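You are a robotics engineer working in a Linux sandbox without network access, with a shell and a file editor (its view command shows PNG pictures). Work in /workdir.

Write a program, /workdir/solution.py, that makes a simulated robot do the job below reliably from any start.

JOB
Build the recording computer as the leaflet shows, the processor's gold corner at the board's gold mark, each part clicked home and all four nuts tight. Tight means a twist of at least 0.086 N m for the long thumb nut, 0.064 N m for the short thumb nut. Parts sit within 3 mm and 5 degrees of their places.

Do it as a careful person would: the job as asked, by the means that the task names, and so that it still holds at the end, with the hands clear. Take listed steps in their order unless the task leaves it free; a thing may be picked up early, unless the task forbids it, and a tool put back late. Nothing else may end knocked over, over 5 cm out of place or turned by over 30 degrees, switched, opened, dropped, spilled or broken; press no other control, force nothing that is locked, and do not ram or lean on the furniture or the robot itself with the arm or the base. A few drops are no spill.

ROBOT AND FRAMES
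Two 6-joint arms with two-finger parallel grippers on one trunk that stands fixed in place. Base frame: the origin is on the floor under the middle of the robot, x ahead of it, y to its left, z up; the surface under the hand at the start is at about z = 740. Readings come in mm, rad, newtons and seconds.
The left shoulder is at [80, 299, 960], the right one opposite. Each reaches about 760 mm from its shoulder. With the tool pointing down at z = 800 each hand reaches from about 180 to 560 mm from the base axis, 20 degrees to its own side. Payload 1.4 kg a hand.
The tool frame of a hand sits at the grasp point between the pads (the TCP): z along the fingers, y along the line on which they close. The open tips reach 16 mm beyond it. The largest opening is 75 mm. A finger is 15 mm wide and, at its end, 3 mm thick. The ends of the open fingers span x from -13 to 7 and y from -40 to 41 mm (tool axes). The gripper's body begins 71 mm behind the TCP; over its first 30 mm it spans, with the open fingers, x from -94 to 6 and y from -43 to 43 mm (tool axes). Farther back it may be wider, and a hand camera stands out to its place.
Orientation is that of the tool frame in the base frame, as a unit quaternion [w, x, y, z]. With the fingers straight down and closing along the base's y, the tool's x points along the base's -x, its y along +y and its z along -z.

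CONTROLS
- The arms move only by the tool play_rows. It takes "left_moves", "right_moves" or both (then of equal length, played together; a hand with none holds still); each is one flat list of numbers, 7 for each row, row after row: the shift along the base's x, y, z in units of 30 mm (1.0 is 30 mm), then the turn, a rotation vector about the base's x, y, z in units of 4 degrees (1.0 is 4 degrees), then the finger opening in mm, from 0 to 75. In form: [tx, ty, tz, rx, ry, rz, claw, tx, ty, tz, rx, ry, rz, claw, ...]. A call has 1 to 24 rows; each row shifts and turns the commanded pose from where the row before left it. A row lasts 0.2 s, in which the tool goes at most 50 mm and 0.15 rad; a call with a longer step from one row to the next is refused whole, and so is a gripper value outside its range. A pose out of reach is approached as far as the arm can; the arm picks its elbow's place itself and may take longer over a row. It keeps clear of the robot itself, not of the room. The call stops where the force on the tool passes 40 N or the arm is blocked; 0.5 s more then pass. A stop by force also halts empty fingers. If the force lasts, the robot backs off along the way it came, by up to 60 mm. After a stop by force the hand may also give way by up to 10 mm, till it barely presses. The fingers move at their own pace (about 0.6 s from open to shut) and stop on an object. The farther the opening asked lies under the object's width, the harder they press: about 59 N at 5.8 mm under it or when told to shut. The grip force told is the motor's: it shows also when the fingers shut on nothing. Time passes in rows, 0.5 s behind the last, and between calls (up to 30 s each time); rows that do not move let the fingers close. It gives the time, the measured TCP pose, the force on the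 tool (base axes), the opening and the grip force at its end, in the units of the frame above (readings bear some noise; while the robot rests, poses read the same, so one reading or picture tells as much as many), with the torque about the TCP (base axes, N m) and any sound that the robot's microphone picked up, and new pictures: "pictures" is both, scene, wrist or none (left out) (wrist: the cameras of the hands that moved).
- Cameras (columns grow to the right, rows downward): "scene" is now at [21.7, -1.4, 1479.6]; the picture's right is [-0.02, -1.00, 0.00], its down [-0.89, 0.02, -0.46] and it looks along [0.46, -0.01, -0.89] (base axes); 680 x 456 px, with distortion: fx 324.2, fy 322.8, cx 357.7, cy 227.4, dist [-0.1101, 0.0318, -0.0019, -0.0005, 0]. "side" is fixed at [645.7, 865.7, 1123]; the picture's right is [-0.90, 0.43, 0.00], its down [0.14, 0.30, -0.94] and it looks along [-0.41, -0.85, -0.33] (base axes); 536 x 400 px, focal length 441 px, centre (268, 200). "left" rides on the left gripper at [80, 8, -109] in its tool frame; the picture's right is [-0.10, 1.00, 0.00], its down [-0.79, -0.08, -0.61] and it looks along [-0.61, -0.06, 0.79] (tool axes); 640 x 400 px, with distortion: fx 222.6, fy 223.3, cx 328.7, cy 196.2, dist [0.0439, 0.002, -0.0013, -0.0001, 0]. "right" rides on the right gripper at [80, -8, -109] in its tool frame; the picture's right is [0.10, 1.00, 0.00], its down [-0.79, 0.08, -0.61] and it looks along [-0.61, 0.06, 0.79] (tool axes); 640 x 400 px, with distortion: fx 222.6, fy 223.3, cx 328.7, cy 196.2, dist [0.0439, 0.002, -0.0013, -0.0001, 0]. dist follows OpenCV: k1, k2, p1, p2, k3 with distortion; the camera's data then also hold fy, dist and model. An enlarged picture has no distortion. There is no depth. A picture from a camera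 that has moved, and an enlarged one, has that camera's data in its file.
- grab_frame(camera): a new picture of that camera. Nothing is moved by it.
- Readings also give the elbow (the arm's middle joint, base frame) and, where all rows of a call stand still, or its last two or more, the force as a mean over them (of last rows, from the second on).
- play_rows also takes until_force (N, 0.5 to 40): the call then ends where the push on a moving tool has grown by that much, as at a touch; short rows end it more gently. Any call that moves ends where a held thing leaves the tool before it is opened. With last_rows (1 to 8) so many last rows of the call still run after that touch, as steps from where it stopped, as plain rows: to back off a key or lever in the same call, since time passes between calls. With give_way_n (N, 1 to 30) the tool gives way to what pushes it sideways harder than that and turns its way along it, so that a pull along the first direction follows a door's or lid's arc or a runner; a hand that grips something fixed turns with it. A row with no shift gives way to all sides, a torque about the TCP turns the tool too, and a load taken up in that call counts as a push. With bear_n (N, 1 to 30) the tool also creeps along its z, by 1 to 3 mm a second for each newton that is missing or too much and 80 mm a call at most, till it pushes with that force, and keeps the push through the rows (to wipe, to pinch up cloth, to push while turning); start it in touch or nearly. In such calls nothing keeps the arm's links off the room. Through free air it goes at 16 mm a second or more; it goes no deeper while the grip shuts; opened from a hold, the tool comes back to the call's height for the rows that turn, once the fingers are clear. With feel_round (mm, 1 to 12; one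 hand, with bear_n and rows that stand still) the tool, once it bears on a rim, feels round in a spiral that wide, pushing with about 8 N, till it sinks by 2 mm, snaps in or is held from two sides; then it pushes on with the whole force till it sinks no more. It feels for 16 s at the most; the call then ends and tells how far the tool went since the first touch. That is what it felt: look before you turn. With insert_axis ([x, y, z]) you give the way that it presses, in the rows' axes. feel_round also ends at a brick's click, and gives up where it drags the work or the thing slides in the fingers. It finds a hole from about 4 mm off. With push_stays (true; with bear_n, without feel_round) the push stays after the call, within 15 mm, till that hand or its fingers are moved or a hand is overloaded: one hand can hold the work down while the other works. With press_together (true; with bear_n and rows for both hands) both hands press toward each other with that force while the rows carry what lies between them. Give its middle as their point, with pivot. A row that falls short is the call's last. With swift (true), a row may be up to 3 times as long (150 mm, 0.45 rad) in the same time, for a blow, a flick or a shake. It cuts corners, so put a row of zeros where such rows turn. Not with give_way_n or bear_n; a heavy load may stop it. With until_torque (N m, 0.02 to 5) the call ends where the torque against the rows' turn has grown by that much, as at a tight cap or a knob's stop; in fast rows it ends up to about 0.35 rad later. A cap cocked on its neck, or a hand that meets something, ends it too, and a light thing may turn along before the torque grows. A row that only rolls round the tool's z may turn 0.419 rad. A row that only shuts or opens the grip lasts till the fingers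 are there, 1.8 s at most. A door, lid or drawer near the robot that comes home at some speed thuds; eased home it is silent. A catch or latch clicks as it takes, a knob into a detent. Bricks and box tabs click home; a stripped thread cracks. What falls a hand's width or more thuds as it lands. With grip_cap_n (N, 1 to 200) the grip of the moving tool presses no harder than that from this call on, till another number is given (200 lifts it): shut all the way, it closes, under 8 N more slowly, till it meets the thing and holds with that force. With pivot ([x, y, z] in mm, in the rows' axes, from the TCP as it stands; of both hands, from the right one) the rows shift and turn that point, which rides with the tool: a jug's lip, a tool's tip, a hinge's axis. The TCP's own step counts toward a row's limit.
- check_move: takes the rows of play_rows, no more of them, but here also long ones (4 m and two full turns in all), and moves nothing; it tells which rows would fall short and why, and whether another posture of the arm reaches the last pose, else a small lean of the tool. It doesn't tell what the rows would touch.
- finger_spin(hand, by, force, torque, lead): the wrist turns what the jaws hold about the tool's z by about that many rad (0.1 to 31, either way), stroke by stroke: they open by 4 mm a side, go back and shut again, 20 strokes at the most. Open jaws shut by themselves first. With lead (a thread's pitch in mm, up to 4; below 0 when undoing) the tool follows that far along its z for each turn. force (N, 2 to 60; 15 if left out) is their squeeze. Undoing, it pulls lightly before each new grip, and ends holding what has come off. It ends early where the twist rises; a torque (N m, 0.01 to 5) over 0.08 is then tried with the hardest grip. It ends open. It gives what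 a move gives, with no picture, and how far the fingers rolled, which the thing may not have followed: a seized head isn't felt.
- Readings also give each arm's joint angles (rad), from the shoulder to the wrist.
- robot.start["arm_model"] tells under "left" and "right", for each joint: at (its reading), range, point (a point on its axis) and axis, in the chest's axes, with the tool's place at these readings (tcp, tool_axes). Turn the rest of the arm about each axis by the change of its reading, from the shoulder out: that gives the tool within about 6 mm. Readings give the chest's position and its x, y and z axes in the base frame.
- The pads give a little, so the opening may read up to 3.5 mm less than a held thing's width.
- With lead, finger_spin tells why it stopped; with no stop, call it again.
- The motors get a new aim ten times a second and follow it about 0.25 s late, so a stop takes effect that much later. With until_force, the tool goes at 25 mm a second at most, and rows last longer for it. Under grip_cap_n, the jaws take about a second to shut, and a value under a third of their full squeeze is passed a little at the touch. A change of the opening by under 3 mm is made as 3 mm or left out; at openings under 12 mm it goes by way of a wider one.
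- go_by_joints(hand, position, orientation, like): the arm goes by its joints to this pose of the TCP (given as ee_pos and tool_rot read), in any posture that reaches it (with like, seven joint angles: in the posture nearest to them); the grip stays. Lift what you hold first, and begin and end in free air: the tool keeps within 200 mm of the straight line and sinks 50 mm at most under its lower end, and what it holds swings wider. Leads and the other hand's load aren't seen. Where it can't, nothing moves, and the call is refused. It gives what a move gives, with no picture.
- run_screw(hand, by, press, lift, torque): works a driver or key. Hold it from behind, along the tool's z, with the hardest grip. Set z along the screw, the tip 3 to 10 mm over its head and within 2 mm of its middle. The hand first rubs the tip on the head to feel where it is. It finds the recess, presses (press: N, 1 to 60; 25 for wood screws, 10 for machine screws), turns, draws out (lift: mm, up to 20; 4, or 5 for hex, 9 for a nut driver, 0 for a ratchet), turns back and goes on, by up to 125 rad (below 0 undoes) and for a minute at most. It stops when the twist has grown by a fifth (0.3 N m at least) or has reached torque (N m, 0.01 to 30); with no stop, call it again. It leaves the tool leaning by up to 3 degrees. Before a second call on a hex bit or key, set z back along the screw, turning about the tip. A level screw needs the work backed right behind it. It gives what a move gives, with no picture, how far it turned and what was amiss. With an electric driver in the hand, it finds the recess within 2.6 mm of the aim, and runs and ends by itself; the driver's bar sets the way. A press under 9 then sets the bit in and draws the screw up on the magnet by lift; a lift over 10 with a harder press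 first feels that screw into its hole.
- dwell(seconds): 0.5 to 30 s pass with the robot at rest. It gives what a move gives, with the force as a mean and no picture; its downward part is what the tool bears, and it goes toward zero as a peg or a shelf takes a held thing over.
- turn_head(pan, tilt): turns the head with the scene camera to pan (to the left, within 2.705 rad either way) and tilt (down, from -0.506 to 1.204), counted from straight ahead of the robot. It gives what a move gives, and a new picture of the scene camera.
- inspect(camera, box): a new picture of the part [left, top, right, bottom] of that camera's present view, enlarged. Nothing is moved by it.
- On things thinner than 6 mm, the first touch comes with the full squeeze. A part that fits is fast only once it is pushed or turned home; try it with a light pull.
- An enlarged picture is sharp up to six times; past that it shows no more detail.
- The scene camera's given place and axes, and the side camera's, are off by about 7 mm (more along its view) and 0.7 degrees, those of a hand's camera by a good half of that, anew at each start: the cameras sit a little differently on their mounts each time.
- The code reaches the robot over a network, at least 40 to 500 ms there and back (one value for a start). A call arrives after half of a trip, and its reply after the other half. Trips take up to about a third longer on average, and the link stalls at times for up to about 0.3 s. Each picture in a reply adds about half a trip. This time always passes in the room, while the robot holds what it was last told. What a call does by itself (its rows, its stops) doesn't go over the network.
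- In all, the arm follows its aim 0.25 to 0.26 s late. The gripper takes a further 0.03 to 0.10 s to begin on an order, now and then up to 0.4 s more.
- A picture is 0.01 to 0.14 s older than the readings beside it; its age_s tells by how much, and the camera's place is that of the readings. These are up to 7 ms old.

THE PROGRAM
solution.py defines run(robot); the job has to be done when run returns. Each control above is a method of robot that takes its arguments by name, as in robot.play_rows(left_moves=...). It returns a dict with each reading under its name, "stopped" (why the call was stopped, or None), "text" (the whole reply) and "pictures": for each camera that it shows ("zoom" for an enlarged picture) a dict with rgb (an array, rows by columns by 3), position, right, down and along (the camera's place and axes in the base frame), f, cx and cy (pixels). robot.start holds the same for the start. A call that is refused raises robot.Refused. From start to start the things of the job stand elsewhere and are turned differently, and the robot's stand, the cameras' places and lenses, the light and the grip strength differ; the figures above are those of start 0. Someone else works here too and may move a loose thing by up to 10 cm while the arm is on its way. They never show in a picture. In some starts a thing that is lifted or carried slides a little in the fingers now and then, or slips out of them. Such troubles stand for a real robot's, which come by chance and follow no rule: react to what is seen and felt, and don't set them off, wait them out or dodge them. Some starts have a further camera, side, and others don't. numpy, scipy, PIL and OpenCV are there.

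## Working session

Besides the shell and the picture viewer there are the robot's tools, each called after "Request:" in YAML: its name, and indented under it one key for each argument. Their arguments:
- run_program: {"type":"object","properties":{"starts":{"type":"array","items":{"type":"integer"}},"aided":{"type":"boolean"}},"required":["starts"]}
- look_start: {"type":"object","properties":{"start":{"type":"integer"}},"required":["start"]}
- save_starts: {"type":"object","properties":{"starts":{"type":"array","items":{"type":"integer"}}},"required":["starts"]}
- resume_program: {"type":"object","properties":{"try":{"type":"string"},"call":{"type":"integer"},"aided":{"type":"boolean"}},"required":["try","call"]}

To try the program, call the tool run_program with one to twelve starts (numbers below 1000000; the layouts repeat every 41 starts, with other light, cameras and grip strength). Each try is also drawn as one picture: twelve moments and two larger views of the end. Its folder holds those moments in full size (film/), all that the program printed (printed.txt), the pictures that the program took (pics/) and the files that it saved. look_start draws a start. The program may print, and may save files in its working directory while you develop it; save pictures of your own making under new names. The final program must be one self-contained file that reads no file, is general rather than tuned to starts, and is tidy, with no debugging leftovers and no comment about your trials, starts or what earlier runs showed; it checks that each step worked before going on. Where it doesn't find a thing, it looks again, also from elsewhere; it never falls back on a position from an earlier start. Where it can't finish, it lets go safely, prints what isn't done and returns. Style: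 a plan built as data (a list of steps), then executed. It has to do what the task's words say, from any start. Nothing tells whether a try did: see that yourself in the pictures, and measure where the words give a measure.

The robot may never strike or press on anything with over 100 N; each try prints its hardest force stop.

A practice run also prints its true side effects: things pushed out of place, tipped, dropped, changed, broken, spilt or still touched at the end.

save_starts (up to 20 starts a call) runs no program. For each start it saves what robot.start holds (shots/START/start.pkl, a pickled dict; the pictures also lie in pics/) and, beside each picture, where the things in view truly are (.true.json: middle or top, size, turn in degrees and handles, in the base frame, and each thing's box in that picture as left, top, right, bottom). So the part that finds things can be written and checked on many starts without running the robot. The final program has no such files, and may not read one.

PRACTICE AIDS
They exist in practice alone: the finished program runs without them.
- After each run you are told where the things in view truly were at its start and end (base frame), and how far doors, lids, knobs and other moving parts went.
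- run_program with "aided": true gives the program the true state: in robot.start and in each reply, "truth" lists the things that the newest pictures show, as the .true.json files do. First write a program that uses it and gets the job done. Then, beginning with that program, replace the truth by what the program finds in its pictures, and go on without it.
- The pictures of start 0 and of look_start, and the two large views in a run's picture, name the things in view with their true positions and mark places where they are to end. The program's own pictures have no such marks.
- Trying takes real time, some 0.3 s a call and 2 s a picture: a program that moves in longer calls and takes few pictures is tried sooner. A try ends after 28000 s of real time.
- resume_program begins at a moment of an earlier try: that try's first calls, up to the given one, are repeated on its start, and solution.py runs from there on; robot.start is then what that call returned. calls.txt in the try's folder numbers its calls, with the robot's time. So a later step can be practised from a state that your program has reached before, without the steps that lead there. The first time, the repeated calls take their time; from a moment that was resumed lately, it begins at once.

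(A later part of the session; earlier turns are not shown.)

```bash
cd /workdir && cat src/g_planning.py
```

```text
from f_bench import *

HOVER = 30.0        # mm between a grasp and the pose from which it is approached
ROOMY = 30.0        # mm that a travelling hand keeps from all things
SURROUNDINGS = [(TABLE_TOP, np.eye(4)), (TRUNK, np.eye(4))]
MEETING_PLACES = np.array([axes(*R.T, place) for place in ((360, 0, 960), (430, 0, 940))
                           for R in Rotation.random(1500, random_state=0).as_matrix()])


# ---------------------------------------------------------------- planning who takes a part how

def opening_for(grasp, gap=4.0):
    return min(75.0, grasp.width + 2 * gap)


def free_spots(bench, thing):
    """Places with room for a thing, well within what surely is table."""
    grid = np.array(list(itertools.product(np.arange(220, 600, 20), np.arange(-460, 461, 20), [TABLE + 8])))
    free = np.min([(apply(inv(T), grid) @ planes[:, :3].T + planes[:, 3]).max(1)
                   for shape, T in bench.bodies(thing) for planes, _, _ in shape.solids], 0)
    good = bench.on_table(grid, 10) & (free > thing.kind.shape.ball()[1] + 18)
    chosen = set()
    for aim in ((330, -330), (330, 330), (260, 0), (300, -150), (300, 150), (420, -250), (420, 250), (430, -400)):
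        fault = norm(grid[good, :2] - aim, axis=1) - 2 * np.minimum(free[good], 90)
        chosen |= {tuple(grid[good][fault.argmin(), :2])} if good.any() else set()
    return sorted(chosen)


def viewpoint(bench, point):
    """An arm and a pose from which its camera sees a point from close by; None if there is none."""
    options = [(arm, downward(yaw, tilt, point) @ shift(50, 0, -back), tilt + back / 400) for arm in bench.rig.arms
               for yaw in rad(np.arange(0, 360, 30)) for tilt in (0, 0.35, 0.7) for back in (125, 175)]
    options = [(fault - 3 * min(arm.calibration.room(T), 0.3), arm, T) for arm, T, fault in options if arm.calibration.room(T) > 0.08]
    obstacles = bench.bodies() + SURROUNDINGS
    return next(((arm, T) for _, arm, T in sorted(options, key=lambda option: option[0])
                 if clearance(arm.bodies(T, 75), obstacles, 25) > 20
                 and not TRUNK.hides((T @ arm.mount)[:3, 3], np.array([point - 25 * X]))[0]), None)


@dataclass(eq=False)
class Stance:
    """An arm with a grasp on a part that is in some place."""
    arm: Arm
    grasp: Grasp
    place: np.ndarray           # the part's pose
    likeness: np.ndarray        # the turn of the part in which the grasp is meant
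    cost: float = 0.0
    in_air: bool = False

    @property
    def tool(self):
        return self.place @ self.likeness @ self.grasp.pose

    def away(self, mm):
        """The move by which the tool backs off on the way by which it comes and goes."""
        return shift(*mm * (-self.tool[:3, 2] if self.in_air else Z))


class Planner:
    """Finds stances that bring a part to its seat: take, put, and in between set down and take again, or hand over."""

    def __init__(self, bench, thing, seat, rise, spoiled=()):
        self.bench = bench
        self.thing = thing
        self.kind = thing.kind
        self.rise = rise
        self.spoiled = spoiled
        self.obstacles = SURROUNDINGS + [other.body for other in bench.things if other is not thing and not (
            other.kind is PIN_BOARD and clearance([thing.body], [other.body], 0) < -4)]
        self.holds = list(itertools.product(bench.rig.arms, self.kind.grasps))
        self.places = {"start": thing.pose[None], "seat": seat[None], "air": MEETING_PLACES, "table": self.spots()}
        self.costs = functools.cache(self.costs)
        self.checked = functools.cache(self.checked)
        self.tipped = functools.cache(self.tipped)
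        self.link = functools.cache(self.link)

    def spots(self):
        """Poses in which the part may be set down."""
        rests = [rest for rest in self.kind.rests if rest.height == 0 and self.kind not in (MEMORY, DRIVE)
                 and (self.kind.folds == 0 or rest.down[2] < -0.99 or self.kind in (GRAPHICS, SOUND) and not rest.rare)]
        poses = [shift(*spot) @ self.kind.resting(rest, yaw) for spot in free_spots(self.bench, self.thing) for rest in rests
                 for yaw in rad(np.arange(0, 360 / ((self.kind.folds or 360) if abs(rest.down[2]) > 0.99 else 1), 30))]
        return np.array(poses).reshape(-1, 4, 4)

    def costs(self, hold, where):
        """What a hold costs in each place and likeness, going by reach and tilt alone."""
        arm, grasp = hold
        tools = self.places[where][:, None] @ (self.kind.likenesses[:1 if where == "air" else None] @ grasp.pose)
        room = arm.calibration.room(tools)
        if where == "air":
            room = np.minimum(room, arm.calibration.room(tools @ shift(z=-1.5 * HOVER)))
            cost = 3 * np.maximum(0.5 - room, 0) + np.maximum(tools[..., 2, 2], 0)
        else:
            room = np.minimum(room, arm.calibration.room(shift(z=HOVER + self.rise * (where == "seat")) @ tools) + 0.02)
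            tilt = np.arccos(np.clip(-tools[..., 2, 2], -1, 1))
            cost = 4 * np.maximum(0.2 - room, 0) + (2.0 if where == "seat" else 0.7) * tilt ** 2
            cost += 3 * abs(tools[..., 2, 1]) * (self.kind.folds == 0)
            low = (tools[..., 2, :3] @ np.vstack(PALM.corners).T).min(-1) + tools[..., 2, 3]
            room = np.where((tilt > 1.6) | (low < TABLE + 6), 0, room)
        return np.where(room > 0.04, cost, np.inf)

    def tightness(self, stance, rise=0.0, least=1.0):
        """What the tight spots of a stance cost; infinite if the hand would keep less than a least gap."""
        gap = np.inf
        for mm in (0, 0.5 * HOVER, HOVER + rise):
            bodies = stance.arm.bodies(stance.away(mm) @ stance.tool, opening_for(stance.grasp, 3))
            gap = min(gap, clearance(bodies[:2], self.obstacles, 5) + (0.8 if mm == 0 else 0))
            gap = min(gap, (clearance(bodies[2:], self.obstacles, 10) - 1.5) / 1.7) if gap >= least else gap
            if gap < least or stance.in_air and clearance(bodies + [(self.kind.shape, stance.place)], self.obstacles, 30) < 30:
                return np.inf
        return 1.5 / max(gap, 1) - 0.3

    def checked(self, hold, where, place, likeness):
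        """The stance with all its costs, or None if it would touch something."""
        stance = Stance(*hold, self.places[where][place], self.kind.likenesses[likeness], in_air=where == "air")
        stance.cost = self.costs(hold, where)[place, likeness] + self.tightness(stance, self.rise * (where == "seat"))
        stance.cost += sum(3.0 for arm, T in self.spoiled if arm is stance.arm and max(apart(T, stance.tool)) < 12)
        return stance if stance.cost < np.inf else None

    def ends(self, where, holds):
        """The best stance of each hold at the start or the seat, cheapest first."""
        best = []
        for hold in holds:
            costs, stances = self.costs(hold, where)[0], []
            for likeness in np.argsort(costs)[:np.isfinite(costs).sum()]:
                if all(stance.cost > costs[likeness] + 0.1 for stance in stances):
                    stances += filter(None, [self.checked(hold, where, 0, likeness)])
            best += sorted(stances, key=lambda stance: stance.cost)[:1]
        return sorted(best, key=lambda stance: stance.cost + stance.grasp.cost)

    def set_down(self, giver, taker):
        """Stances in which one hold sets the part down and another takes it."""
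        costs = [self.costs(hold, "table") for hold in (giver, taker)]
        total = costs[0].min(1, initial=np.inf) + costs[1].min(1, initial=np.inf)
        for place in np.argsort(total)[:min(8, np.isfinite(total).sum())]:
            pair = [next(filter(None, (self.checked(hold, "table", place, likeness)
                                       for likeness in np.argsort(cost[place])[:4] if cost[place, likeness] < np.inf)), None)
                    for hold, cost in zip((giver, taker), costs)]
            if all(pair):
                return 2.0 + pair[0].cost + pair[1].cost, pair

    def tipped(self, hold):
        """A short nut may be let go tipped a little, and falls into its rest; so a hold may pass for these."""
        arm, grasp = hold
        turns = [about((0, 0, 12), turn(Y * rad(angle))) for angle in (-15, 15) if self.kind is SHORT_NUT]
        return [(arm, Grasp(grasp.pose @ T, grasp.width, grasp.cost)) for T in turns]

    def hand_over(self, giver, taker):
        """Stances in which one hand passes the part to the other."""
        options = []
        for likeness in self.kind.likenesses[::1 if self.kind.folds else 3]:
            hold = taker[0], Grasp(likeness @ taker[1].pose, taker[1].width, 0)
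            hands = [hand_bodies(grasp.pose, opening_for(grasp, 6)) for _, grasp in (giver, hold)]
            gap = clearance([hands[0][2]], hands[1], 32) / 4
            gap = min(gap, clearance([hands[1][2]], hands[0][:2], 32) / 4) if gap > 3 else gap
            gap = min(gap, clearance(hands[0][:2], hands[1][:2], 8)) if gap > 3 else gap
            if gap > 3:
                total = (self.costs(giver, "air") + self.costs(hold, "air"))[:, 0]
                for place in np.argsort(total)[:min(3, np.isfinite(total).sum())]:
                    pair = [self.checked(one, "air", place, 0) for one in (giver, hold)]
                    if all(pair) and clearance(*(s.arm.bodies(s.tool, 20)[2:] for s in pair), 20) > 12:
                        pair[1] = Stance(*taker, pair[1].place, likeness, pair[1].cost, True)
                        options.append((2.5 + 8 / gap + pair[0].cost + pair[1].cost, pair))
                        break
        return min(options, key=lambda option: option[0], default=None)

    def link(self, giver, taker):
        """The cheapest way, and its cost, for the part to pass from one hold to another."""
        options = [self.set_down(giver, taker)]
        options += [] if options[0] else [self.set_down(hold, taker) for hold in self.tipped(giver)]
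        options += [self.hand_over(giver, taker)] if giver[0] is not taker[0] and self.kind is not SHORT_NUT else []
        return min(filter(None, options), key=lambda option: option[0], default=None)

    def route(self, holder=None):
        """The cost and the stances, in pairs for taking the part and for putting it; no stances if there is no way."""
        if holder:
            hold = holder, Grasp(inv(holder.hold), holder.grasped[2] + 1, 0)
            firsts, lasts = [Stance(*hold, self.thing.pose, np.eye(4))], self.ends("seat", self.holds + [hold])
        else:
            firsts, lasts = self.ends("start", self.holds), self.ends("seat", self.holds)
        pairs = [(a.cost + a.grasp.cost + b.cost + 2 * b.grasp.cost, a, b) for a in firsts for b in lasts]
        pairs.sort(key=lambda entry: entry[0])
        cost, best = min(((cost, [a, b]) for cost, a, b in pairs if (a.arm, a.grasp) == (b.arm, b.grasp)),
                         key=lambda entry: entry[0], default=(np.inf, None))
        for count, (ends, a, b) in enumerate(pairs):
            if ends + 2.5 > cost or count > (300 if best else 1500):
                break
            link = self.link((a.arm, a.grasp), (b.arm, b.grasp))
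            if link and ends + link[0] < cost:
                cost, best = ends + link[0], [a, *link[1], b]
        order = np.random.default_rng(0).random(len(self.holds)) + [grasp.cost for _, grasp in self.holds]
        for (ends, a, b), k in itertools.product(pairs[:1] + pairs[1:60:12], np.argsort(order)):
            if ends + 7 > cost:
                break
            one = self.link((a.arm, a.grasp), self.holds[k])
            two = one and ends + one[0] + 3 < cost and self.link(self.holds[k], (b.arm, b.grasp))
            if two and ends + one[0] + two[0] < cost:
                cost, best = ends + one[0] + two[0], [a, *one[1], *two[1], b]
        return cost, best

    def stroke(self):
        """The stance from which a seated nut is best turned clockwise, and through what angle; None if there is none."""
        def longest(good):
            runs = [next(n for n in range(15) if n == 14 or not good((first - n) % 24)) for first in range(24)]
            return max(runs), int(np.argmax(runs))

        def worth(hold, run):
            return run - 3 * self.costs(hold, "seat")[0].min() - 10 * hold[1].cost - 5 * any(
                arm is hold[0] for arm, _ in self.spoiled)

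        bounds = {hold: longest(lambda k: self.costs(hold, "seat")[0, k] < np.inf)[0] for hold in self.holds}
        best = -np.inf, None
        for hold in sorted((hold for hold in bounds if bounds[hold] > 2), key=lambda hold: -worth(hold, bounds[hold])):
            if worth(hold, bounds[hold]) > best[0]:
                run, first = longest(lambda k: self.costs(hold, "seat")[0, k] < np.inf and self.checked(hold, "seat", 0, k))
                if run > 2 and worth(hold, run) > best[0]:
                    best = worth(hold, run), (self.checked(hold, "seat", 0, first), rad(15) * (run - 1))
        return best[1]


# ---------------------------------------------------------------- planning the way of an arm

def find_way(arm, target, obstacles):
    """Joint angles along a way to the target that keeps more clear of all things the farther it is from its ends."""
    calibration, rng = arm.calibration, np.random.default_rng(0)
    first, last = calibration.q, calibration.joints(target)

    def gap(T):
        movers = arm.bodies(T) + ([(arm.held.kind.shape, T @ arm.hold)] if arm.held else [])
        return min(clearance(movers, obstacles + SURROUNDINGS[1:], ROOMY), 0.4 * clearance(movers, SURROUNDINGS[:1], ROOMY / 0.4))

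    ends = [(T, gap(T)) for T in (arm.pose, target)]

    def clear(q):
        T = calibration.true_pose(q=q)
        need = min(min(0.7 * room, room) - 0.5 + 0.2 * norm(T[:3, 3] - end[:3, 3]) for end, room in ends)
        return gap(T) >= min(need, ROOMY)

    def stretch(a, b):
        count = max(1, math.ceil((abs(b - a) @ (450, 450, 350, 250, 200, 120)) / 45))
        return [a + (b - a) * k / count for k in range(1, count + 1)]

    backed = [T for end, _ in ends for mm in (40, 90, 150) for T in (shift(z=mm) @ end, end @ shift(z=-mm))]
    nodes = [first, last] + [calibration.joints(T) for T in backed if calibration.room(T) > 0.03]
    for width in (0.15, 0.3, 0.5, 0.7):
        nodes += [first + (last - first) * rng.random() + width * (rng.normal(size=6) - (0, 1, 0, 0, 0, 0)) for _ in range(30)]
        nodes[2:] = [q for q in nodes[2:] if room_of(q) > 0.03 and q[2] > 0.45 and tool_pose(arm.side, q)[0, 3] > 170 and clear(q)]
        lengths = norm((np.array(nodes)[:, None] - nodes) * (3, 3, 2, 1, 1, 0.5), axis=2) + 0.2
        good = set()
        for _ in range(60):
            total, after = dijkstra(lengths, indices=1, return_predecessors=True)
            if np.isinf(total[0]):
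                break
            chain = [0]
            while chain[-1] != 1:
                chain.append(after[chain[-1]])
            for a, b in zip(chain, chain[1:]):
                if (a, b) not in good and not all(clear(q) for q in stretch(nodes[a], nodes[b])[:-1]):
                    lengths[a, b] = lengths[b, a] = np.inf
                    break
                good.add((a, b))
            else:
                return [q for a, b in zip(chain, chain[1:]) for q in stretch(nodes[a], nodes[b])]
    raise Trouble(f"there is no clear way for the {arm.hand} arm")
```

```bash
cd /workdir && cat src/d_finding.py
```

```text
from c_vision import *

AREA = (130, 780), (-660, 720)
SEARCH_ORDER = [SOUND, MEMORY, CHIP_COOLER, FAN, GRAPHICS, HEAT_SINK, PROCESSOR, DRIVE, SHORT_NUT, LONG_NUT]
NEIGHBOURS = {(MEMORY, MEMORY): [(-32, 0, 20), (32, 0, 20)], (DRIVE, DRIVE): [(35, 0, 50), (-35, 0, 50)],
              (PROCESSOR, DRIVE): [(52, 0, 29), (87, 0, 29)]}


# ---------------------------------------------------------------- finding things in the head's picture

@dataclass(eq=False)
class Thing:
    kind: Kind
    pose: np.ndarray
    rest: Rest
    score: float = 0.0
    eye: np.ndarray = None      # from where it was last seen
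    seat: np.ndarray = None     # its pose in the frame, once it is built in

    @property
    def body(self):
        return self.kind.shape, self.pose

    @property
    def middle(self):
        return apply(self.pose, self.kind.shape.ball()[0])

    def surround(self, margin, pose=None):
        """Corners of a box round it."""
        points = apply(self.pose if pose is None else pose, self.kind.shape.wire)
        return np.array(list(itertools.product(*zip(points.min(0) - margin, points.max(0) + margin))))

    def settled(self):
        """Its pose, put exactly into its rest."""
        T = about(self.middle, swing(self.pose[:3, :3] @ self.rest.down, -Z)) @ self.pose
        return shift(z=TABLE + self.rest.height - apply(T, self.kind.shape.wire)[:, 2].min()) @ T

    def slack(self, degrees, mm):
        """How firmly it is taken to stay in its rest, and within so much of its place on the table."""
        level = np.r_[self.pose[:3, :3] @ self.rest.level / rad(0.2), 0, 0, 0]
        return spread([self.rest.degrees, self.rest.degrees, degrees], [mm, mm, self.rest.mm]) + np.outer(level, level)


class Finder:
    """Finds things of known kinds in one picture of the table."""

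    def __init__(self, picture, bodies, ghosts=()):
        self.picture = picture
        self.bodies = list(bodies)
        self.ghosts = list(ghosts)
        self.view = picture.from_above(*AREA, TABLE, 2.0)
        bare = (self.view.valid * self.view.free_of(self.bodies + picture.screens))[60:-60, 60:260] > 0
        self.wood = np.median(chroma(self.view.rgb[60:-60, 60:260][bare if bare.any() else ~bare]), 0)
        field = edge_field(self.view, 0.5)
        self.corners = cv2.GaussianBlur(norm(field, axis=2), (0, 0), 3) - norm(cv2.GaussianBlur(field, (0, 0), 3), axis=2)

    def peaks(self, evidence, blur, gap, least, count):
        """Places on the table where the evidence peaks, apart from what is known already."""
        evidence = evidence * self.view.valid * self.view.free_of(self.bodies + self.view.screens, 2)
        evidence = cv2.GaussianBlur(evidence.astype(np.float32), (0, 0), blur / 2)
        places = []
        while len(places) < count and evidence.max() > least:
            place = cv2.minMaxLoc(evidence)[3]
            cv2.circle(evidence, place, int(gap / 2), 0, -1)
            places.append(self.view.on_level(np.array(place), TABLE))
        return places

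    def seeds(self, kind):
        """Where to look for a kind: first by its colour, then wherever there are corners."""
        size = kind.shape.ball()[1]
        places = []
        if kind.colour:
            evidence = likeness(self.view.smooth(), self.wood, kind.colour) * (self.corners if kind.colour == "grey" else 1)
            places = self.peaks(evidence, 0.3 * size, 0.9 * size, 0.01, 4)
        return places + self.peaks(self.corners, max(3.0, 0.15 * size), 0.9 * size, 0.04, 3 if places else 12)

    def refine(self, thing, reach):
        """Fits a thing to the picture and scores it."""
        shape, guess = thing.kind.shape, thing.settled()
        for grain, reaches in ((reach / 3.5, (reach, reach / 2)), (0, (1.6, 0.9))):
            part = self.picture.cut(thing.surround(2 * reach), grain)
            if part is None:
                return thing
            thing.pose, share, _ = fit(shape, thing.pose, [part], self.bodies, thing.slack(20, 10), reaches, guess)
        colour = colour_share(part, self.wood, shape, thing.pose, self.bodies)
        telling = thing.kind.colour or (thing.kind is LONG_NUT and abs(thing.rest.down[2]) < 0.9)
        thing.score = share * (0.5 + 0.5 * colour if telling else 1.0) - 0.04 * thing.rest.rare
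        return thing

    def near(self, kind, seed, radius, rests):
        """The best match of a kind within a radius of a place on the table."""
        middle, size = kind.shape.ball()
        cell = float(np.clip(size / 28, 1.0, 4.0))
        tries = []
        for rest in rests:
            folds = (kind.folds or 1000) if abs(rest.down[2]) > 0.99 else 1
            yaws = np.linspace(0, 2 * PI / folds, int(np.ceil(2.6 * size / cell / folds)), endpoint=False)
            poses = [kind.resting(rest, yaw) for yaw in yaws]
            x, y, _ = self.view.on_level(self.view.project(seed), apply(poses[0], middle)[2])
            found = hunt(self.picture, self.wood, kind.shape, [shift(x, y) @ T for T in poses], radius, cell, self.bodies)
            others = [entry for entry in found if apart(entry[1], found[0][1])[1] > 40]
            tries += [(score, Thing(kind, pose, rest, eye=self.picture.eye)) for score, pose in found[:1] + others[:1]]
        tries.sort(key=lambda entry: -entry[0])
        things = [self.refine(thing, 2.2 * cell) for score, thing in tries[:4] if score > 0.7 * tries[0][0]]
        taken = [apply(T, middle) for shape, T in self.bodies + self.ghosts if shape is kind.shape]
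        things = [thing for thing in things if all(norm(thing.middle - place) > 14 for place in taken)]
        return max(things, key=lambda thing: thing.score, default=None)

    def find(self, kind, hints=(), radius=None, least=0.46):
        """The best match of a kind, or None; it looks at the hinted places first. It counts as known from then on."""
        seeds = list(hints) + ([] if radius else self.seeds(kind))
        best = None
        for rare, seed in itertools.product((False, True), seeds):
            rests = [rest for rest in kind.rests if rest.rare == rare]
            thing = self.near(kind, seed, radius or 0.5 * kind.shape.ball()[1] + 14, rests)
            if thing and thing.score > (best.score if best else least):
                best = thing
            if best and best.score > 0.58:
                break
        if best:
            self.bodies.append(best.body)
        return best

    def behind(self, point):
        """The place on the table that the camera sees behind a point."""
        return self.view.on_level(self.view.project(point), TABLE)

    def parts(self, wanted, former=()):
        """Looks for one part of each kind listed, first where such parts were before or may stand in a row."""
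        found = []
        for kind in sorted(wanted, key=SEARCH_ORDER.index):
            hints = [apply(thing.pose, place) for thing in found for place in NEIGHBOURS.get((thing.kind, kind), ())]
            hints = [thing.middle for thing in former if thing.kind is kind] + hints
            hints = [self.behind(point) for point in hints if all(norm(point - t.middle) > 15 for t in found)]
            thing = self.find(kind, hints)
            found += [thing] if thing else []
        return found

    def furniture(self, frame, parts, former=()):
        """The racks, from the parts that stand in them or else from the picture, and the pin board."""
        found = []
        x, y, _ = frame.middle
        for kind, owners, seed in ((MEMORY_RACK, {MEMORY: (0, 0, 0)}, (x + 100, y + 300)),
                                   (STAND, {PROCESSOR: (35, 0, 0)}, (x + 120, y - 350)),
                                   (CARD_RACK, {GRAPHICS: (97, -30, 0), SOUND: (97, 30, 0)}, (x - 100, y + 330)),
                                   (PIN_BOARD, {}, (x - 130, y - 330))):
            standing = [thing for thing in parts if thing.kind in owners and thing.rest is thing.kind.rests[0]]
            thing = next((thing for thing in former if thing.kind is kind), None)
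            if standing and not (thing and self.refine(thing, 2).score > 0.25):
                place = np.mean([apply(thing.pose, owners[thing.kind]) for thing in standing], 0)
                thing = Thing(kind, flat(*place[:2], yaw_of(standing[0].pose)), kind.rests[0])
            elif not standing:
                thing = self.find(kind, [thing.middle if thing else np.r_[seed, TABLE]], 120 if thing else 190, 0.25) or thing
            found += [thing] if thing else []
        return found
```

```bash
cd /workdir && cat src/c_vision.py
```

```text
from b_models import *


# ---------------------------------------------------------------- pictures

def camera_pose(shot):
    told = axes(*unit(np.array([shot["right"], shot["down"], shot["along"]], float)))
    return at(turn(turn_of(told)), shot["position"])


class Picture:
    """An undistorted picture, the pose of the camera that took it, and the bodies that stood in its way."""

    def __init__(self, rgb, f, centre, pose, screens=()):
        self.rgb = rgb
        self.f = f
        self.centre = np.array(centre, float)
        self.pose = pose
        self.screens = list(screens)
        self.size = np.array(rgb.shape[1::-1])
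        self.cache = {}

    def cut(self, points, grain=0.0):
        """The part that shows these points, made no finer than a grain in mm; None if they are out of sight."""
        if apply(inv(self.pose), points)[:, 2].min() < 10:
            return self
        pixels = self.project(points)
        low, high = (np.clip(p, 0, self.size).astype(int) for p in (pixels.min(0), pixels.max(0)))
        if (high - low).min() < 12:
            return None
        rgb = self.rgb[low[1]:high[1], low[0]:high[0]]
        scale = min(1.0, self.grain(points).mean() / max(grain, 1e-6))
        if scale < 1:
            rgb = cv2.resize(rgb, None, fx=scale, fy=scale, interpolation=cv2.INTER_AREA)
        return Picture(rgb, self.f * scale, (self.centre - low + 0.5) * scale - 0.5, self.pose, self.screens)

    def from_above(self, xs, ys, z, cell):
        """The picture as it would be with the camera turned straight down, showing a rectangle at height z."""
        size = int((xs[1] - xs[0]) / cell), int((ys[1] - ys[0]) / cell)
        part = self.cut(np.array(list(itertools.product(xs, ys, [z]))), 0.7 * cell)
        if part is None:
            return None
        laid, valid = part.plan_view(shift(xs[0], ys[1], z) @ np.diag([cell, -cell, 1, 1]), size)
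        centre = (self.eye[0] - xs[0]) / cell, (ys[1] - self.eye[1]) / cell
        view = Picture(laid, (self.eye[2] - z) / cell, centre, axes(X, -Y, -Z, self.eye), self.screens)
        view.valid = cv2.erode(valid, np.ones((5, 5)))
        return view

    def free_of(self, bodies, margin=0):
        """A mask of the pixels where none of the bodies shows."""
        mask = np.zeros(self.size[::-1], np.uint8)
        for shape, T in bodies:
            for corners in shape.corners:
                points = apply(T, corners)
                if apply(inv(self.pose), points)[:, 2].min() > 5:
                    cv2.fillConvexPoly(mask, cv2.convexHull(self.project(points).astype(np.int32)), 1)
        return 1 - cv2.dilate(mask, np.ones((2 * margin + 1,) * 2))

    @property
    def eye(self):
        return self.pose[:3, 3]

    def project(self, points):
        p = apply(inv(self.pose), points)
        return self.f * p[..., :2] / np.maximum(p[..., 2:], 1.0) + self.centre

    def rays(self, pixels):
        p = (np.asarray(pixels, float) - self.centre) / self.f
        return np.concatenate([p, np.ones_like(p[..., :1])], -1) @ self.pose[:3, :3].T

    def on_level(self, pixels, z):
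        way = self.rays(pixels)
        return self.eye + way * (z - self.eye[2]) / way[..., 2:]

    def inside(self, pixels, border=3):
        return ((pixels > border) & (pixels < self.size - 1 - border)).all(-1)

    def grain(self, points):
        """Millimetres per pixel at these points."""
        return np.maximum(apply(inv(self.pose), points)[..., 2], 1.0) / self.f

    def slopes(self, points):
        """How the pixels of points move as the points move: n x 2 x 3."""
        p = apply(inv(self.pose), points)
        R = self.pose[:3, :3].T
        return (R[None, :2] - (p[:, :2] / p[:, 2:])[:, :, None] * R[None, 2:]) * (self.f / p[:, 2])[:, None, None]

    def smooth(self, sigma=0.7):
        if sigma not in self.cache:
            self.cache[sigma] = cv2.GaussianBlur(self.rgb.astype(np.float32), (0, 0), sigma)
        return self.cache[sigma]

    def plan_view(self, grid, size, image=None):
        """The picture laid on a plane; grid takes (column, row, 0) to the world. Also gives where it is valid."""
        K = np.array([[self.f, 0, self.centre[0]], [0, self.f, self.centre[1]], [0, 0, 1]])
        H = K @ (inv(self.pose) @ grid)[:3, [0, 1, 3]]
        laid = cv2.warpPerspective(self.rgb if image is None else image, H, size, borderMode=cv2.BORDER_REPLICATE,
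                                   flags=cv2.INTER_LINEAR | cv2.WARP_INVERSE_MAP)
        full = np.pad(np.ones(self.size[::-1] - 4, np.uint8), 2)
        valid = cv2.warpPerspective(full, H, size, flags=cv2.INTER_NEAREST | cv2.WARP_INVERSE_MAP)
        ahead = H[2, 0] * np.arange(size[0]) + H[2, 1] * np.arange(size[1])[:, None] + H[2, 2] > 1
        return laid, valid & ahead


def mosaic(tiles):
    """One picture from overlapping enlargements by the same camera."""
    f = np.median([tile.f for tile in tiles])
    spans = np.array([(np.array([[0, 0], tile.size]) - tile.centre) * f / tile.f for tile in tiles])
    low = spans.min((0, 1))
    whole = np.zeros(tuple((spans.max((0, 1)) - low)[::-1].astype(int) + 2) + (3,), np.uint8)
    filled = np.zeros(whole.shape[:2], np.uint8)
    for tile, span in zip(tiles, spans):
        (left, top), (right, bottom) = (span - low).astype(int) + [[2], [-2]]
        scale = f / tile.f
        A = np.c_[scale * np.eye(2), -scale * tile.centre - low - (left, top)]
        laid = cv2.warpAffine(tile.rgb, A, (right - left, bottom - top), flags=cv2.INTER_CUBIC)
        depth = cv2.distanceTransform(np.pad(np.ones(laid.shape[:2], np.uint8), 1), cv2.DIST_L1, 3)[1:-1, 1:-1]
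        area = slice(top, bottom), slice(left, right)
        whole[area] = cv2.blendLinear(laid, whole[area], depth, filled[area].astype(np.float32))
        filled[area] = np.maximum(filled[area], np.minimum(depth, 255))
    return Picture(whole, f, -low, tiles[0].pose)


def sample(image, pixels):
    shape = pixels.shape[:-1]
    pixels = pixels.reshape(-1, 2).astype(np.float32)
    count = len(pixels)
    pixels = np.pad(pixels, ((0, 256 - count % 256), (0, 0))).reshape(-1, 256, 2)
    values = cv2.remap(image, pixels, None, cv2.INTER_LINEAR, borderMode=cv2.BORDER_REPLICATE)
    return values.reshape((-1,) + image.shape[2:])[:count].reshape(shape + image.shape[2:])


def rigid_slopes(points, pivot):
    """How points move with a small turn about a pivot and a small shift: n x 3 x 6."""
    arms = points - pivot
    return np.concatenate([np.stack([np.cross(a, arms) for a in (X, Y, Z)], -1),
                           np.broadcast_to(np.eye(3), (len(points), 3, 3))], -1)


def spread(degrees, mm):
    """Information matrix of a pose that is known this well in each axis."""
    return np.diag(np.r_[rad(np.ones(3) * degrees), np.ones(3) * mm] ** -2.0)


def spread_in(frame, pose, degrees, mm):
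    """Information matrix of a pose that is known this well about the axes and at the origin of a frame."""
    R = frame[:3, :3].T
    A = np.vstack([np.c_[R, 0 * R], R @ rigid_slopes(frame[None, :3, 3], pose[:3, 3])[0]])
    return A.T @ spread(degrees, mm) @ A


# ---------------------------------------------------------------- texture charts, by which a camera finds its pose

def texture(rgb, sigma):
    grey = np.log(rgb.astype(np.float32).mean(2) + 12)
    fine = cv2.GaussianBlur(grey, (0, 0), sigma) - cv2.GaussianBlur(grey, (0, 0), 3.5 * sigma)
    return fine / np.sqrt(cv2.GaussianBlur(fine * fine, (0, 0), 6 * sigma) + 1e-5)


class Chart:
    """The texture of a flat surface, laid out from pictures of known pose."""

    def __init__(self, pictures, frame, xs, ys, z, cell, patch):
        self.frame = frame
        self.cell = cell
        self.half = int(patch / cell / 2)
        self.grid = shift(xs[0], ys[0], z) @ np.diag([cell, cell, 1, 1])
        self.size = int((xs[1] - xs[0]) / cell), int((ys[1] - ys[0]) / cell)
        total = np.zeros(self.size[::-1] + (4,), np.float32)
        for picture in pictures:
            laid, valid = picture.plan_view(frame @ self.grid, self.size)
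            weight = cv2.distanceTransform(np.pad(valid, 1), cv2.DIST_L2, 3)[1:-1, 1:-1, None] ** 2
            total += np.dstack([laid, valid]) * weight
        self.rgb = total[..., :3] / (total[..., 3:] + 1e-6)
        self.valid = (total[..., 3] > 0).astype(np.uint8)
        self.texture = texture(self.rgb, 1.2)

    def forget(self, picture, bodies):
        """Blanks what the bodies covered in a picture."""
        free = picture.free_of(bodies, 2)
        self.valid &= picture.plan_view(self.frame @ self.grid, self.size, free)[0]

    def points(self, cells):
        cells = np.asarray(cells, float)
        return apply(self.frame @ self.grid, np.concatenate([cells, 0 * cells[..., :1]], -1))

    def cells(self, points):
        return apply(np.linalg.inv(self.frame @ self.grid), points)[..., :2]

    def patches(self, picture, bodies, most):
        """Middles of patches of the chart that the picture should show freely and sharply."""
        h = self.half
        cells = np.mgrid[h:self.size[0] - h:h, h:self.size[1] - h:h].reshape(2, -1).T
        cells = cells[cv2.blur(self.valid.astype(np.float32), (2 * h + 1, 2 * h + 1))[cells[:, 1], cells[:, 0]] > 0.9]
        middles = self.points(cells)
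        sight = middles - picture.eye
        coarse = picture.grain(middles) * norm(sight, axis=1) / np.maximum(-sight[:, 2], 1)
        cells = cells[picture.inside(picture.project(middles)) & (coarse < 4.0 * self.cell)]
        probes = self.points(cells[:, None] + 0.8 * h * np.array(list(itertools.product((-1, 0, 1), repeat=2))))
        free = picture.inside(picture.project(probes), 0).all(1)
        cells, probes = cells[free], probes[free]
        covered = hidden(bodies + picture.screens, picture.eye, probes.reshape(-1, 3) + 0.3 * Z).reshape(-1, 9)
        cells = cells[covered.sum(1) <= 1]
        return cells[np.random.default_rng(0).permutation(len(cells))[:most]]

    def matches(self, picture, cells, reach):
        """For each patch that is found: its point, its pixel and the weights of its two directions."""
        h, r = self.half, int(reach / self.cell) + 2
        if not len(cells):
            return []
        low = cells.min(0) - h - r - 8
        size = tuple(int(v) for v in cells.max(0) + h + r + 9 - low)
        finest = np.percentile(picture.grain(self.points(cells)), 30)
        source = picture.smooth(round(max(0.3, 0.4 * self.cell / finest), 1))
        seen = texture(picture.plan_view(self.frame @ self.grid @ shift(*low), size, source)[0], 1.2)
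        found = []
        for cell in cells:
            (x, y), (u, v) = cell, cell - low
            score = cv2.matchTemplate(seen[v - h - r:v + h + r + 1, u - h - r:u + h + r + 1],
                                      self.texture[y - h:y + h + 1, x - h:x + h + 1], cv2.TM_CCOEFF_NORMED)
            _, best, _, (i, j) = cv2.minMaxLoc(score)
            if best < 0.5 or min(i, j) == 0 or max(i, j) == 2 * r:
                continue
            s = score[j - 1:j + 2, i - 1:i + 2]
            twist = (s[0, 2] + s[2, 0] - s[0, 0] - s[2, 2]) / 4
            bend = np.array([[2 * best - s[1, 0] - s[1, 2], twist], [twist, 2 * best - s[0, 1] - s[2, 1]]])
            firm, ways = np.linalg.eigh(bend)
            firm = np.maximum(firm, 1e-3)
            offset = ways @ (ways.T @ [s[1, 2] - s[1, 0], s[2, 1] - s[0, 1]] / 2 / firm)
            place = self.points(cell + [i - r, j - r] + np.clip(offset, -1, 1))
            weights = (ways * np.sqrt(firm / (1.05 - best))).T @ self.frame[:2, :2].T / self.cell
            found.append((self.points(cell), picture.project(place), 3.0 * weights))
        return found


def locate(picture, charts, bodies, reach, degrees, mm):
    """Corrects the picture's pose by the charts. Gives the number of agreeing patches and the pose's covariance."""
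    guess, prior = picture.pose, spread(degrees, mm)
    agreeing, information = 0, prior
    while True:
        found = [m for chart in charts for m in chart.matches(picture, chart.patches(picture, bodies, 160), reach)]
        if len(found) < 6:
            picture.pose = guess
            return 0, np.linalg.inv(prior)
        points, pixels, weights = (np.array(column) for column in zip(*found))

        def misfit():
            seen = picture.on_level(pixels, points[:, 2:])
            way = (seen - picture.eye) / (seen - picture.eye)[:, 2:]
            J = rigid_slopes(seen, picture.eye)
            return np.einsum("nij,nj->ni", weights, (points - seen)[:, :2]), weights @ (J - way[:, :, None] * J[:, 2:])[:, :2]

        if reach > 4:
            miss, J = misfit()
            picks = np.random.default_rng(0).integers(len(points), size=(400, 4))
            A, b = J[picks].reshape(-1, 8, 6), miss[picks].reshape(-1, 8, 1)
            steps = np.linalg.solve(A.transpose(0, 2, 1) @ A + prior, A.transpose(0, 2, 1) @ b)[..., 0]
            votes = np.exp(-((miss - np.einsum("nij,kj->kni", J, steps)) ** 2).sum(2) / 30).sum(1)
            picture.pose = nudged(picture.pose, steps[votes.argmax()])
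        for scale in (5, 3, 2, 1.5, 1.5, 1.5):
            miss, J = misfit()
            trust = 1 / (1 + (miss ** 2).sum(1) / scale ** 2) ** 2
            information = np.einsum("n,nij,nik->jk", trust, J, J) + prior
            pull = np.einsum("n,nij,ni->j", trust, J, miss) + prior @ step_to(picture.pose, guess)
            picture.pose = nudged(picture.pose, np.linalg.solve(information, pull))
        agreeing = int((trust > 0.25).sum())
        if reach <= 3:
            return agreeing, np.linalg.inv(information)
        reach = 3 if reach <= 12 else 8


# ---------------------------------------------------------------- fitting shapes to the edges in pictures

def contrast(change, level):
    """Strength of a change of colour; a change of hue counts more than one of light."""
    change = change / (level + 20)
    light = change.mean(-1, keepdims=True)
    return np.sqrt(light[..., 0] ** 2 + 4 * ((change - light) ** 2).sum(-1))


def visible_edges(picture, shape, pose, bodies):
    """Indices into the shape's outline, points, directions and weights of the edges that the picture should show."""
    rows = shape.outline(apply(inv(pose), picture.eye))
    points, tangents = apply(pose, rows[:, :3]), rows[:, 3:6] @ pose[:3, :3].T
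    keep = np.flatnonzero(picture.inside(picture.project(points))
                          & (abs((tangents * unit(points - picture.eye)).sum(1)) < 0.95))
    keep = keep[~hidden([(shape, pose)], picture.eye, points[keep])]
    keep = keep[~hidden(bodies, picture.eye, points[keep])]
    keep = keep[~hidden(picture.screens, picture.eye, points[keep], 0.5)]
    return keep, points[keep], tangents[keep], rows[keep, 7]


def edge_offsets(picture, points, tangents, reach):
    """For each edge point: the way across it, how far off (mm) the likeliest edge in the picture lies, how clear it is."""
    grain = picture.grain(points)
    slopes = picture.slopes(points)
    along = unit(np.einsum("nij,nj->ni", slopes, tangents))
    across = along[:, ::-1] * [-1, 1]
    span = np.clip(reach / grain, 2.0, 40.0)
    steps = np.linspace(-1, 1, 25 if span.max() < 10 else 61)
    gap = (span * (steps[1] - steps[0]))[:, None]
    pixels = picture.project(points)[:, None] + across[:, None] * (span[:, None] * steps)[..., None]
    image = picture.smooth()
    before, after = (sum(sample(image, pixels + (0.7 * s * across + t * along)[:, None]) for t in (-2, 0, 2)) / 3
                     for s in (-1, 1))
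    strength = contrast(after - before, (before + after).mean(1, keepdims=True) / 2)
    left, middle, right = strength[:, :-2], strength[:, 1:-1], strength[:, 2:]
    clear = middle ** 2 / (middle ** 2 + 0.07 ** 2) * ((middle >= left) & (middle >= right))
    best = (clear * middle ** 0.3 * np.exp(-1.2 * steps[1:-1] ** 2)).argmax(1)[:, None]
    left, middle, right, clear = (np.take_along_axis(a, best, 1) for a in (left, middle, right, clear))
    fine = np.clip((right - left) / (2 * np.maximum(2 * middle - left - right, 1e-6)), -1, 1)
    offsets = (span[:, None] * steps[best + 1] + fine * gap)[:, 0]
    return np.einsum("ni,nij->nj", across, slopes) * grain[:, None], offsets * grain, clear[:, 0]


def fit(shape, pose, pictures, bodies, prior, reaches=(3, 1.5, 0.8), guess=None):
    """Moves a shape onto its edges. Gives the pose, the share of its edges that were found, and the information."""
    guess = pose if guess is None else guess
    share, information = 0.0, prior
    for reach in reaches:
        seen = [(p, *visible_edges(p, shape, pose, bodies)[1:]) for p in pictures]
        seen = [(p, apply(inv(pose), points), tangents, weights) for p, points, tangents, weights in seen if len(points) > 3]
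        if not seen:
            return pose, 0.0, prior
        for _ in range(3):
            columns = []
            for picture, local, tangents, weights in seen:
                points = apply(pose, local)
                ways, offsets, clear = edge_offsets(picture, points, tangents, reach)
                J = np.einsum("ni,nij->nj", ways, rigid_slopes(points, pose[:3, 3]))
                columns.append((J, offsets, clear, weights, picture.grain(points) + 0.15))
            J, offsets, clear, weights, grain = (np.concatenate(c) for c in zip(*columns))
            step = np.zeros(6)
            for scale in (0.8, 0.5, 0.3, 0.3):
                scale = np.maximum(scale * reach, 0.7 * grain)
                trust = weights * clear / (1 + ((offsets - J @ step) / scale) ** 2) ** 2 / (grain + 0.3 * scale) ** 2
                information = J.T @ (J * trust[:, None]) + prior
                step = np.linalg.solve(information, J.T @ (trust * offsets) + prior @ step_to(pose, guess))
            pose = nudged(pose, step)
            share = (weights * clear * np.exp(-((offsets - J @ step) / (1.3 * grain)) ** 2)).sum() / weights.sum()
    return pose, share, information


# ---------------------------------------------------------------- searching for shapes

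HUES = {"red": (-8, 26, 0.35), "orange": (-53, 15, 0.5), "gold": (-82, 16, 0.5), "green": (186, 28, 0.17),
        "blue": (130, 26, 0.38), "purple": (67, 25, 0.35)}


def chroma(rgb):
    light = np.log(rgb.astype(np.float32) + 4)
    return light[..., ::2] - light[..., 1:2]


def likeness(rgb, wood, colour):
    """From 0 to 1: how much each pixel has a colour, given the chroma of the wood as this camera sees it."""
    a, b = np.moveaxis(chroma(rgb) - np.float32(wood), -1, 0)
    if colour == "grey":
        return np.clip((0.77 * b - 0.64 * a - 0.07) / 0.1, 0, 1) * np.clip((0.3 - np.hypot(a + 0.2, b - 0.25)) / 0.08, 0, 1)
    hue, width, least = HUES[colour]
    off = abs((np.degrees(np.arctan2(b - 0.14, a + 0.12)) - hue + 180) % 360 - 180)
    return np.clip((width - off) / 5 + 0.5, 0, 1) * np.clip((np.hypot(a + 0.12, b - 0.14) - least) / 0.1, 0, 1)


def edge_field(picture, blur):
    """At each pixel, how clearly an edge runs nearby, as a vector at twice the edge's angle."""
    image = picture.smooth(0.8)
    level = image.mean(2, keepdims=True) + 20
    changes = [cv2.Sobel(image, -1, dx, 1 - dx) / level / 4 for dx in (1, 0)]
    gx, gy = (np.dstack([g.mean(2), 2 * (g - g.mean(2, keepdims=True))]) for g in changes)
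    xx, yy, xy = (gx * gx).sum(2), (gy * gy).sum(2), (gx * gy).sum(2)
    field = np.dstack([yy - xx, -2 * xy]) / (xx + yy + 0.13 ** 2)[..., None]
    field = cv2.GaussianBlur(field, (0, 0), blur) * max(1.0, 1.1 * blur)
    return field / np.maximum(norm(field, axis=2, keepdims=True), 1)


def hunt(picture, wood, shape, poses, radius, cell, bodies):
    """Slides the shape, in each of the poses, over the table by up to a radius. Gives (score, pose), best first."""
    middle, size = shape.ball()
    x, y, z = apply(poses[0], middle)
    half = int(size * norm(picture.eye - (x, y, z)) / (picture.eye[2] - z) / cell) + 3
    reach = (half + 0.5) * cell + radius
    view = picture.from_above(pm(reach, x), pm(reach, y), z, cell)
    if view is None:
        return []
    layers = np.dstack([edge_field(view, 1.0)] + [likeness(view.smooth(), wood, colour) for colour in shape.spots])
    layers = (layers * (view.valid * view.free_of(bodies + view.screens))[..., None]).astype(np.float32)
    corner = view.project([x, y, z]) - half
    found = []
    for pose in poses:
        stamp = np.zeros((2 * half + 1, 2 * half + 1, layers.shape[2]), np.float32)

        def mark(points, layer, values):
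            u, v = np.clip(np.round(view.project(points) - corner), 0, 2 * half).astype(int).T
            np.add.at(stamp, (v, u, layer), values)

        eye = apply(inv(pose), view.eye)
        rows = shape.outline(eye)
        rows = rows[~shape.hides(eye, rows[:, :3])]
        points = apply(pose, rows[:, :3])
        along = unit(view.project(points + rows[:, 3:6] @ pose[:3, :3].T) - view.project(points))
        weights = rows[:, 6] / rows[:, 6].sum()
        mark(points, 0, weights * (along[:, 0] ** 2 - along[:, 1] ** 2))
        mark(points, 1, weights * 2 * along[:, 0] * along[:, 1])
        for layer, spots in enumerate(shape.spots.values(), 2):
            spots = spots[~shape.hides(eye, spots)]
            mark(apply(pose, spots), layer, 0.5 / len(shape.spots) / max(len(spots), 1))
        _, score, _, place = cv2.minMaxLoc(cv2.matchTemplate(layers, stamp, cv2.TM_CCORR))
        found.append((score, shift(*(place - corner) * [cell, -cell]) @ pose))
    return sorted(found, key=lambda entry: -entry[0])


def recognise(pictures, shape, pose, bodies, prior):
    """Tries many poses that the prior allows and fits the likeliest. Gives the best and the share of its edges found."""
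    steps = np.random.default_rng(0).normal(size=(4000, 6)) @ np.linalg.cholesky(np.linalg.inv(prior)).T
    turns = Rotation.from_rotvec(steps[:, :3]).as_matrix().transpose(0, 2, 1)
    scores, tracks = np.zeros(len(steps)), []
    for picture in pictures:
        _, points, tangents, weights = visible_edges(picture, shape, pose, bodies)
        if len(points) < 8:
            continue
        along = unit(np.einsum("nij,nj->ni", picture.slopes(points), tangents))
        stamp = np.c_[along[:, 0] ** 2 - along[:, 1] ** 2, 2 * along[:, 0] * along[:, 1]] * weights[:, None]
        skip = 1 + len(points) // 160
        grain = picture.grain(points).mean()
        field = edge_field(picture, round(max(0.5 / grain, 1.0), 1))
        pixels = np.concatenate([picture.project((points[::skip] - pose[:3, 3]) @ turns[k] + pose[:3, 3] + steps[k, None, 3:])
                                 .astype(np.float32) for k in np.split(np.arange(len(steps)), 8)])
        scores += skip * (sample(field, pixels) * stamp[::skip]).sum((1, 2))
        tracks.append(pixels[:, ::4] * np.float32(grain))
    if not tracks:
        return pose, 0.0
    tries, tracks = [], np.concatenate(tracks, 1)
    for _ in range(4):
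        best = scores.argmax()
        tries.append(fit(shape, nudged(pose, steps[best]), pictures, bodies, prior, (1.6, 0.8), pose)[:2])
        scores[abs(tracks - tracks[best]).max((1, 2)) < 1.5] = -np.inf
    return max(tries, key=lambda entry: entry[1] - 0.004 * step_to(pose, entry[0]) @ prior @ step_to(pose, entry[0]))


def colour_share(picture, wood, shape, pose, bodies):
    """How well the picture shows the shape's colours where they should be."""
    shares = []
    for colour, spots in shape.spots.items():
        points = apply(pose, spots)
        points = points[picture.inside(picture.project(points))]
        points = points[~hidden([(shape, pose)] + bodies + picture.screens, picture.eye, points)]
        if len(points) > 2:
            shares.append(likeness(sample(picture.smooth(), picture.project(points)), wood, colour).mean())
    return np.mean(shares) if shares else 0.5
```

```bash
cd /workdir && cat dev/hook.py dev/lg.sh dev/t_plan.py dev/ov.py; ls runs | tail -20; df -h /workdir | tail -1
```

```text
"""dev helpers: checkpoints, logging"""
import sys; sys.path.append('/workdir/src')
import sys,os,time,pickle,copyreg,hashlib; sys.path.insert(0,'/workdir/dev')
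import numpy as np, cv2
cv2.setNumThreads(1)
np.set_printoptions(precision=2,suppress=True,linewidth=170)
import b_models as M
class Spy:
    def __init__(s,robot,n=0): s.r=robot; s.n=n; s.start=robot.start; s.Refused=robot.Refused; s.truth=robot.start.get('truth'); s.t=robot.start.get('time')
    def __getattr__(s,k):
        if k.startswith('__'): raise AttributeError(k)
        def f(**a):
            s.n+=1; r=getattr(s.r,k)(**a)
            if r.get('truth'):
                s.truth=r['truth']
                with open('truth.txt','a') as f: f.write('%d %s\n'%(s.n,'; '.join('%s %s y%s t%s'%(t['name'],t.get('centre'),t.get('yaw'),t.get('tilt')) for t in s.truth)))
            x=[l for l in r['text'].split('\n') if not l.startswith(('left_','right_','left joints','right joints','chest','head','time','truth','stops so far','Picture','picture','zoom'))]
            if x and k=='play_rows':
                with open('texts.txt','a') as f: f.write('%d %s\n'%(s.n,' | '.join(x)[:400]))
            s.t=r.get('time',s.t); s.last=r
            return r
        return f
def consts():
    d={}
    for k,v in vars(M).items():
        if isinstance(v,(M.Kind,M.Shape)): d[k]=v
        if isinstance(v,M.Kind):
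            for i,r in enumerate(v.rests): d['%s.%d'%(k,i)]=r
            d[k+'.shape']=v.shape
    return d
def dump(obj,path):
    ids={id(v):k for k,v in consts().items()}
    class P(pickle.Pickler):
        def persistent_id(s,o): return 'robot' if isinstance(o,Spy) else ids.get(id(o))
    with open(path,'wb') as f: P(f).dump(obj)
def load(path,robot=None):
    d=consts()
    class U(pickle.Unpickler):
        def persistent_load(s,k): return robot if k=='robot' else d[k]
    return U(open(path,'rb')).load()
import glob
def key(r): return '_'.join('%.1f'%v for v in np.r_[r['time'],r['left_ee_pos'],r['right_ee_pos']])
os.makedirs('/workdir/ck',exist_ok=True)
def checkpoint(obj,rig,name=''):
    r=rig.call('dwell',seconds=0.5); dump((obj,rig.robot.n),'/workdir/ck/%s.pkl'%key(r))
def restore(robot):
    if not robot.start.get('time'): return None
    v=lambda k:np.array(k.split('_'),float); me=v(key(robot.start))
    d,f=min((np.linalg.norm(v(os.path.basename(f)[:-4])-me)-1e-5*(os.path.getmtime(f)-time.time()),f) for f in glob.glob('/workdir/ck/*.pkl'))
    if d>2: print('restore off by',d)
    obj,robot.n=load(f,robot); return obj
src=open('/workdir/dev/meas.py').read()
from c_vision import *
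exec(src[src.index('def draw'):src.index('def shows')])
count=[0]
def shot(picture,bodies,name,**k):
    count[0]+=1; cv2.imwrite('o%03d_%s.jpg'%(count[0],name),draw(picture,bodies,**k)[...,::-1])
#!/bin/bash
# lg.sh RUN START FROM TO [exclude regex]
awk -v a=$3 -v b=$4 '{ if (match($0,/@[0-9]+\//)) {n=substr($0,RSTART+1,RLENGTH-2)+0}; if (n>=a && n<=b) print }' /workdir/runs/$1_start$2/log.txt | grep -vE "${5:-XXX}" | sed -e 's/ cpu[0-9]*$//' -e 's/the commanded pose is now the measured one//' -e 's/  */ /g' | cut -c1-${W:-170}
from hook import *
from g_planning import *
import b_models as M
class Fake:
    def __init__(s): s.start=pickle.load(open('/workdir/shots/0/start.pkl','rb'))
K={v.name:v for k,v in vars(M).items() if isinstance(v,Kind)}
STEPS=[(PROCESSOR,shift(0,50,31.4),3),(HEAT_SINK,shift(0,50,36.6),17)]+[(LONG_NUT,shift(x,y,43.3),14) for x,y in STUDS]+[(FAN,shift(0,50,73),5)]+[(MEMORY,shift(x,y,26.5),6) for x,y in MEMORY_SLOTS]+[(CHIP_COOLER,shift(82,-82,26.4),5),(GRAPHICS,shift(*POSTS[0],29),11),(SOUND,shift(*POSTS[1],29),11)]+[(SHORT_NUT,shift(x,y,92),10) for x,y in POSTS]+[(DRIVE,shift(x,y,13)@turn(Z*PI),20) for x,y in BAYS]
def tilt(s): return int(round(np.degrees(np.arccos(np.clip(-s.tool[2,2],-1,1)))))
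def desc(r): return ' '.join('%s%s%d'%(s.arm.hand[0].upper(),'a' if s.in_air else '',tilt(s)) for s in r) if r else 'NONE'
def bench(s):
    b=Bench(Rig(Fake()),[]); b.things=[Thing(K[n],T,K[n].rests[i]) for n,T,i in pickle.load(open('/workdir/dev/found%d.pkl'%s,'rb'))]; b.frame=b.things[0]; b.rim=ConvexHull(np.vstack([t.middle[None] for t in b.things]+[apply(b.frame.pose,FRAME.shape.corners[0]*.9)])[:,:2]).equations; return b
if __name__=='__main__':
  for s in eval(sys.argv[1]):
    b=bench(s); done=[]; out=[]; t00=time.time()
    for kind,seat,rise in STEPS:
        c=[t for t in b.things if t.kind is kind and t not in done]
        if not c: out.append(kind.name[:3]+' ?'); continue
        t=c[0]; t0=time.time(); p=Planner(b,t,b.frame.pose@seat,rise); cost,r=p.route()
        out.append('%s %s (%.1f%s)'%(kind.name[:3],desc(r),cost,'' if r else ' %d/%d'%(len(p.ends('start',p.holds)),len(p.ends('seat',p.holds))))+(' %.0fs'%(time.time()-t0) if time.time()-t0>5 else '')); t.pose=b.frame.pose@seat; done.append(t)
        if kind.folds==0: k=Planner(b,t,t.pose,0).stroke(); out[-1]+=' tw '+('%s/%.0f'%(desc([k[0]]),np.degrees(k[1])) if k else 'NONE')
    print(s,b.frame.pose[:2,3].round(),round(np.degrees(yaw_of(b.frame.pose))),'%.0fs'%(time.time()-t00),' | '.join(out),flush=True)
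import sys,glob,cv2
from sheet import sheet
d=sorted(glob.glob('/workdir/runs/%s*'%sys.argv[1]))[-1]; fs=sorted(glob.glob(d+'/o*.jpg'))
idx=list(eval(sys.argv[2])) if len(sys.argv)>2 else range(len(fs))
fs=[fs[i] for i in idx if i<len(fs)]
sheet([cv2.imread(f)[...,::-1] for f in fs],'/workdir/v/s.png',int(sys.argv[3]) if len(sys.argv)>3 else 3,float(sys.argv[4]) if len(sys.argv)>4 else 0.7,[f.split('/')[-1][1:-4] for f in fs]); print(len(glob.glob(d+'/o*.jpg')))
018_start0
019_start0
020_start0
021_start0
022_start0
023_start0
024_start0
025_start0
026_start0
027_start0
028_start0
029_start0
030_start0
030_start1
030_start2
030_start3
030_start4
030_start5
030_start6
030_start8
/dev/vda        252G  5.7G   76G   7% /
```

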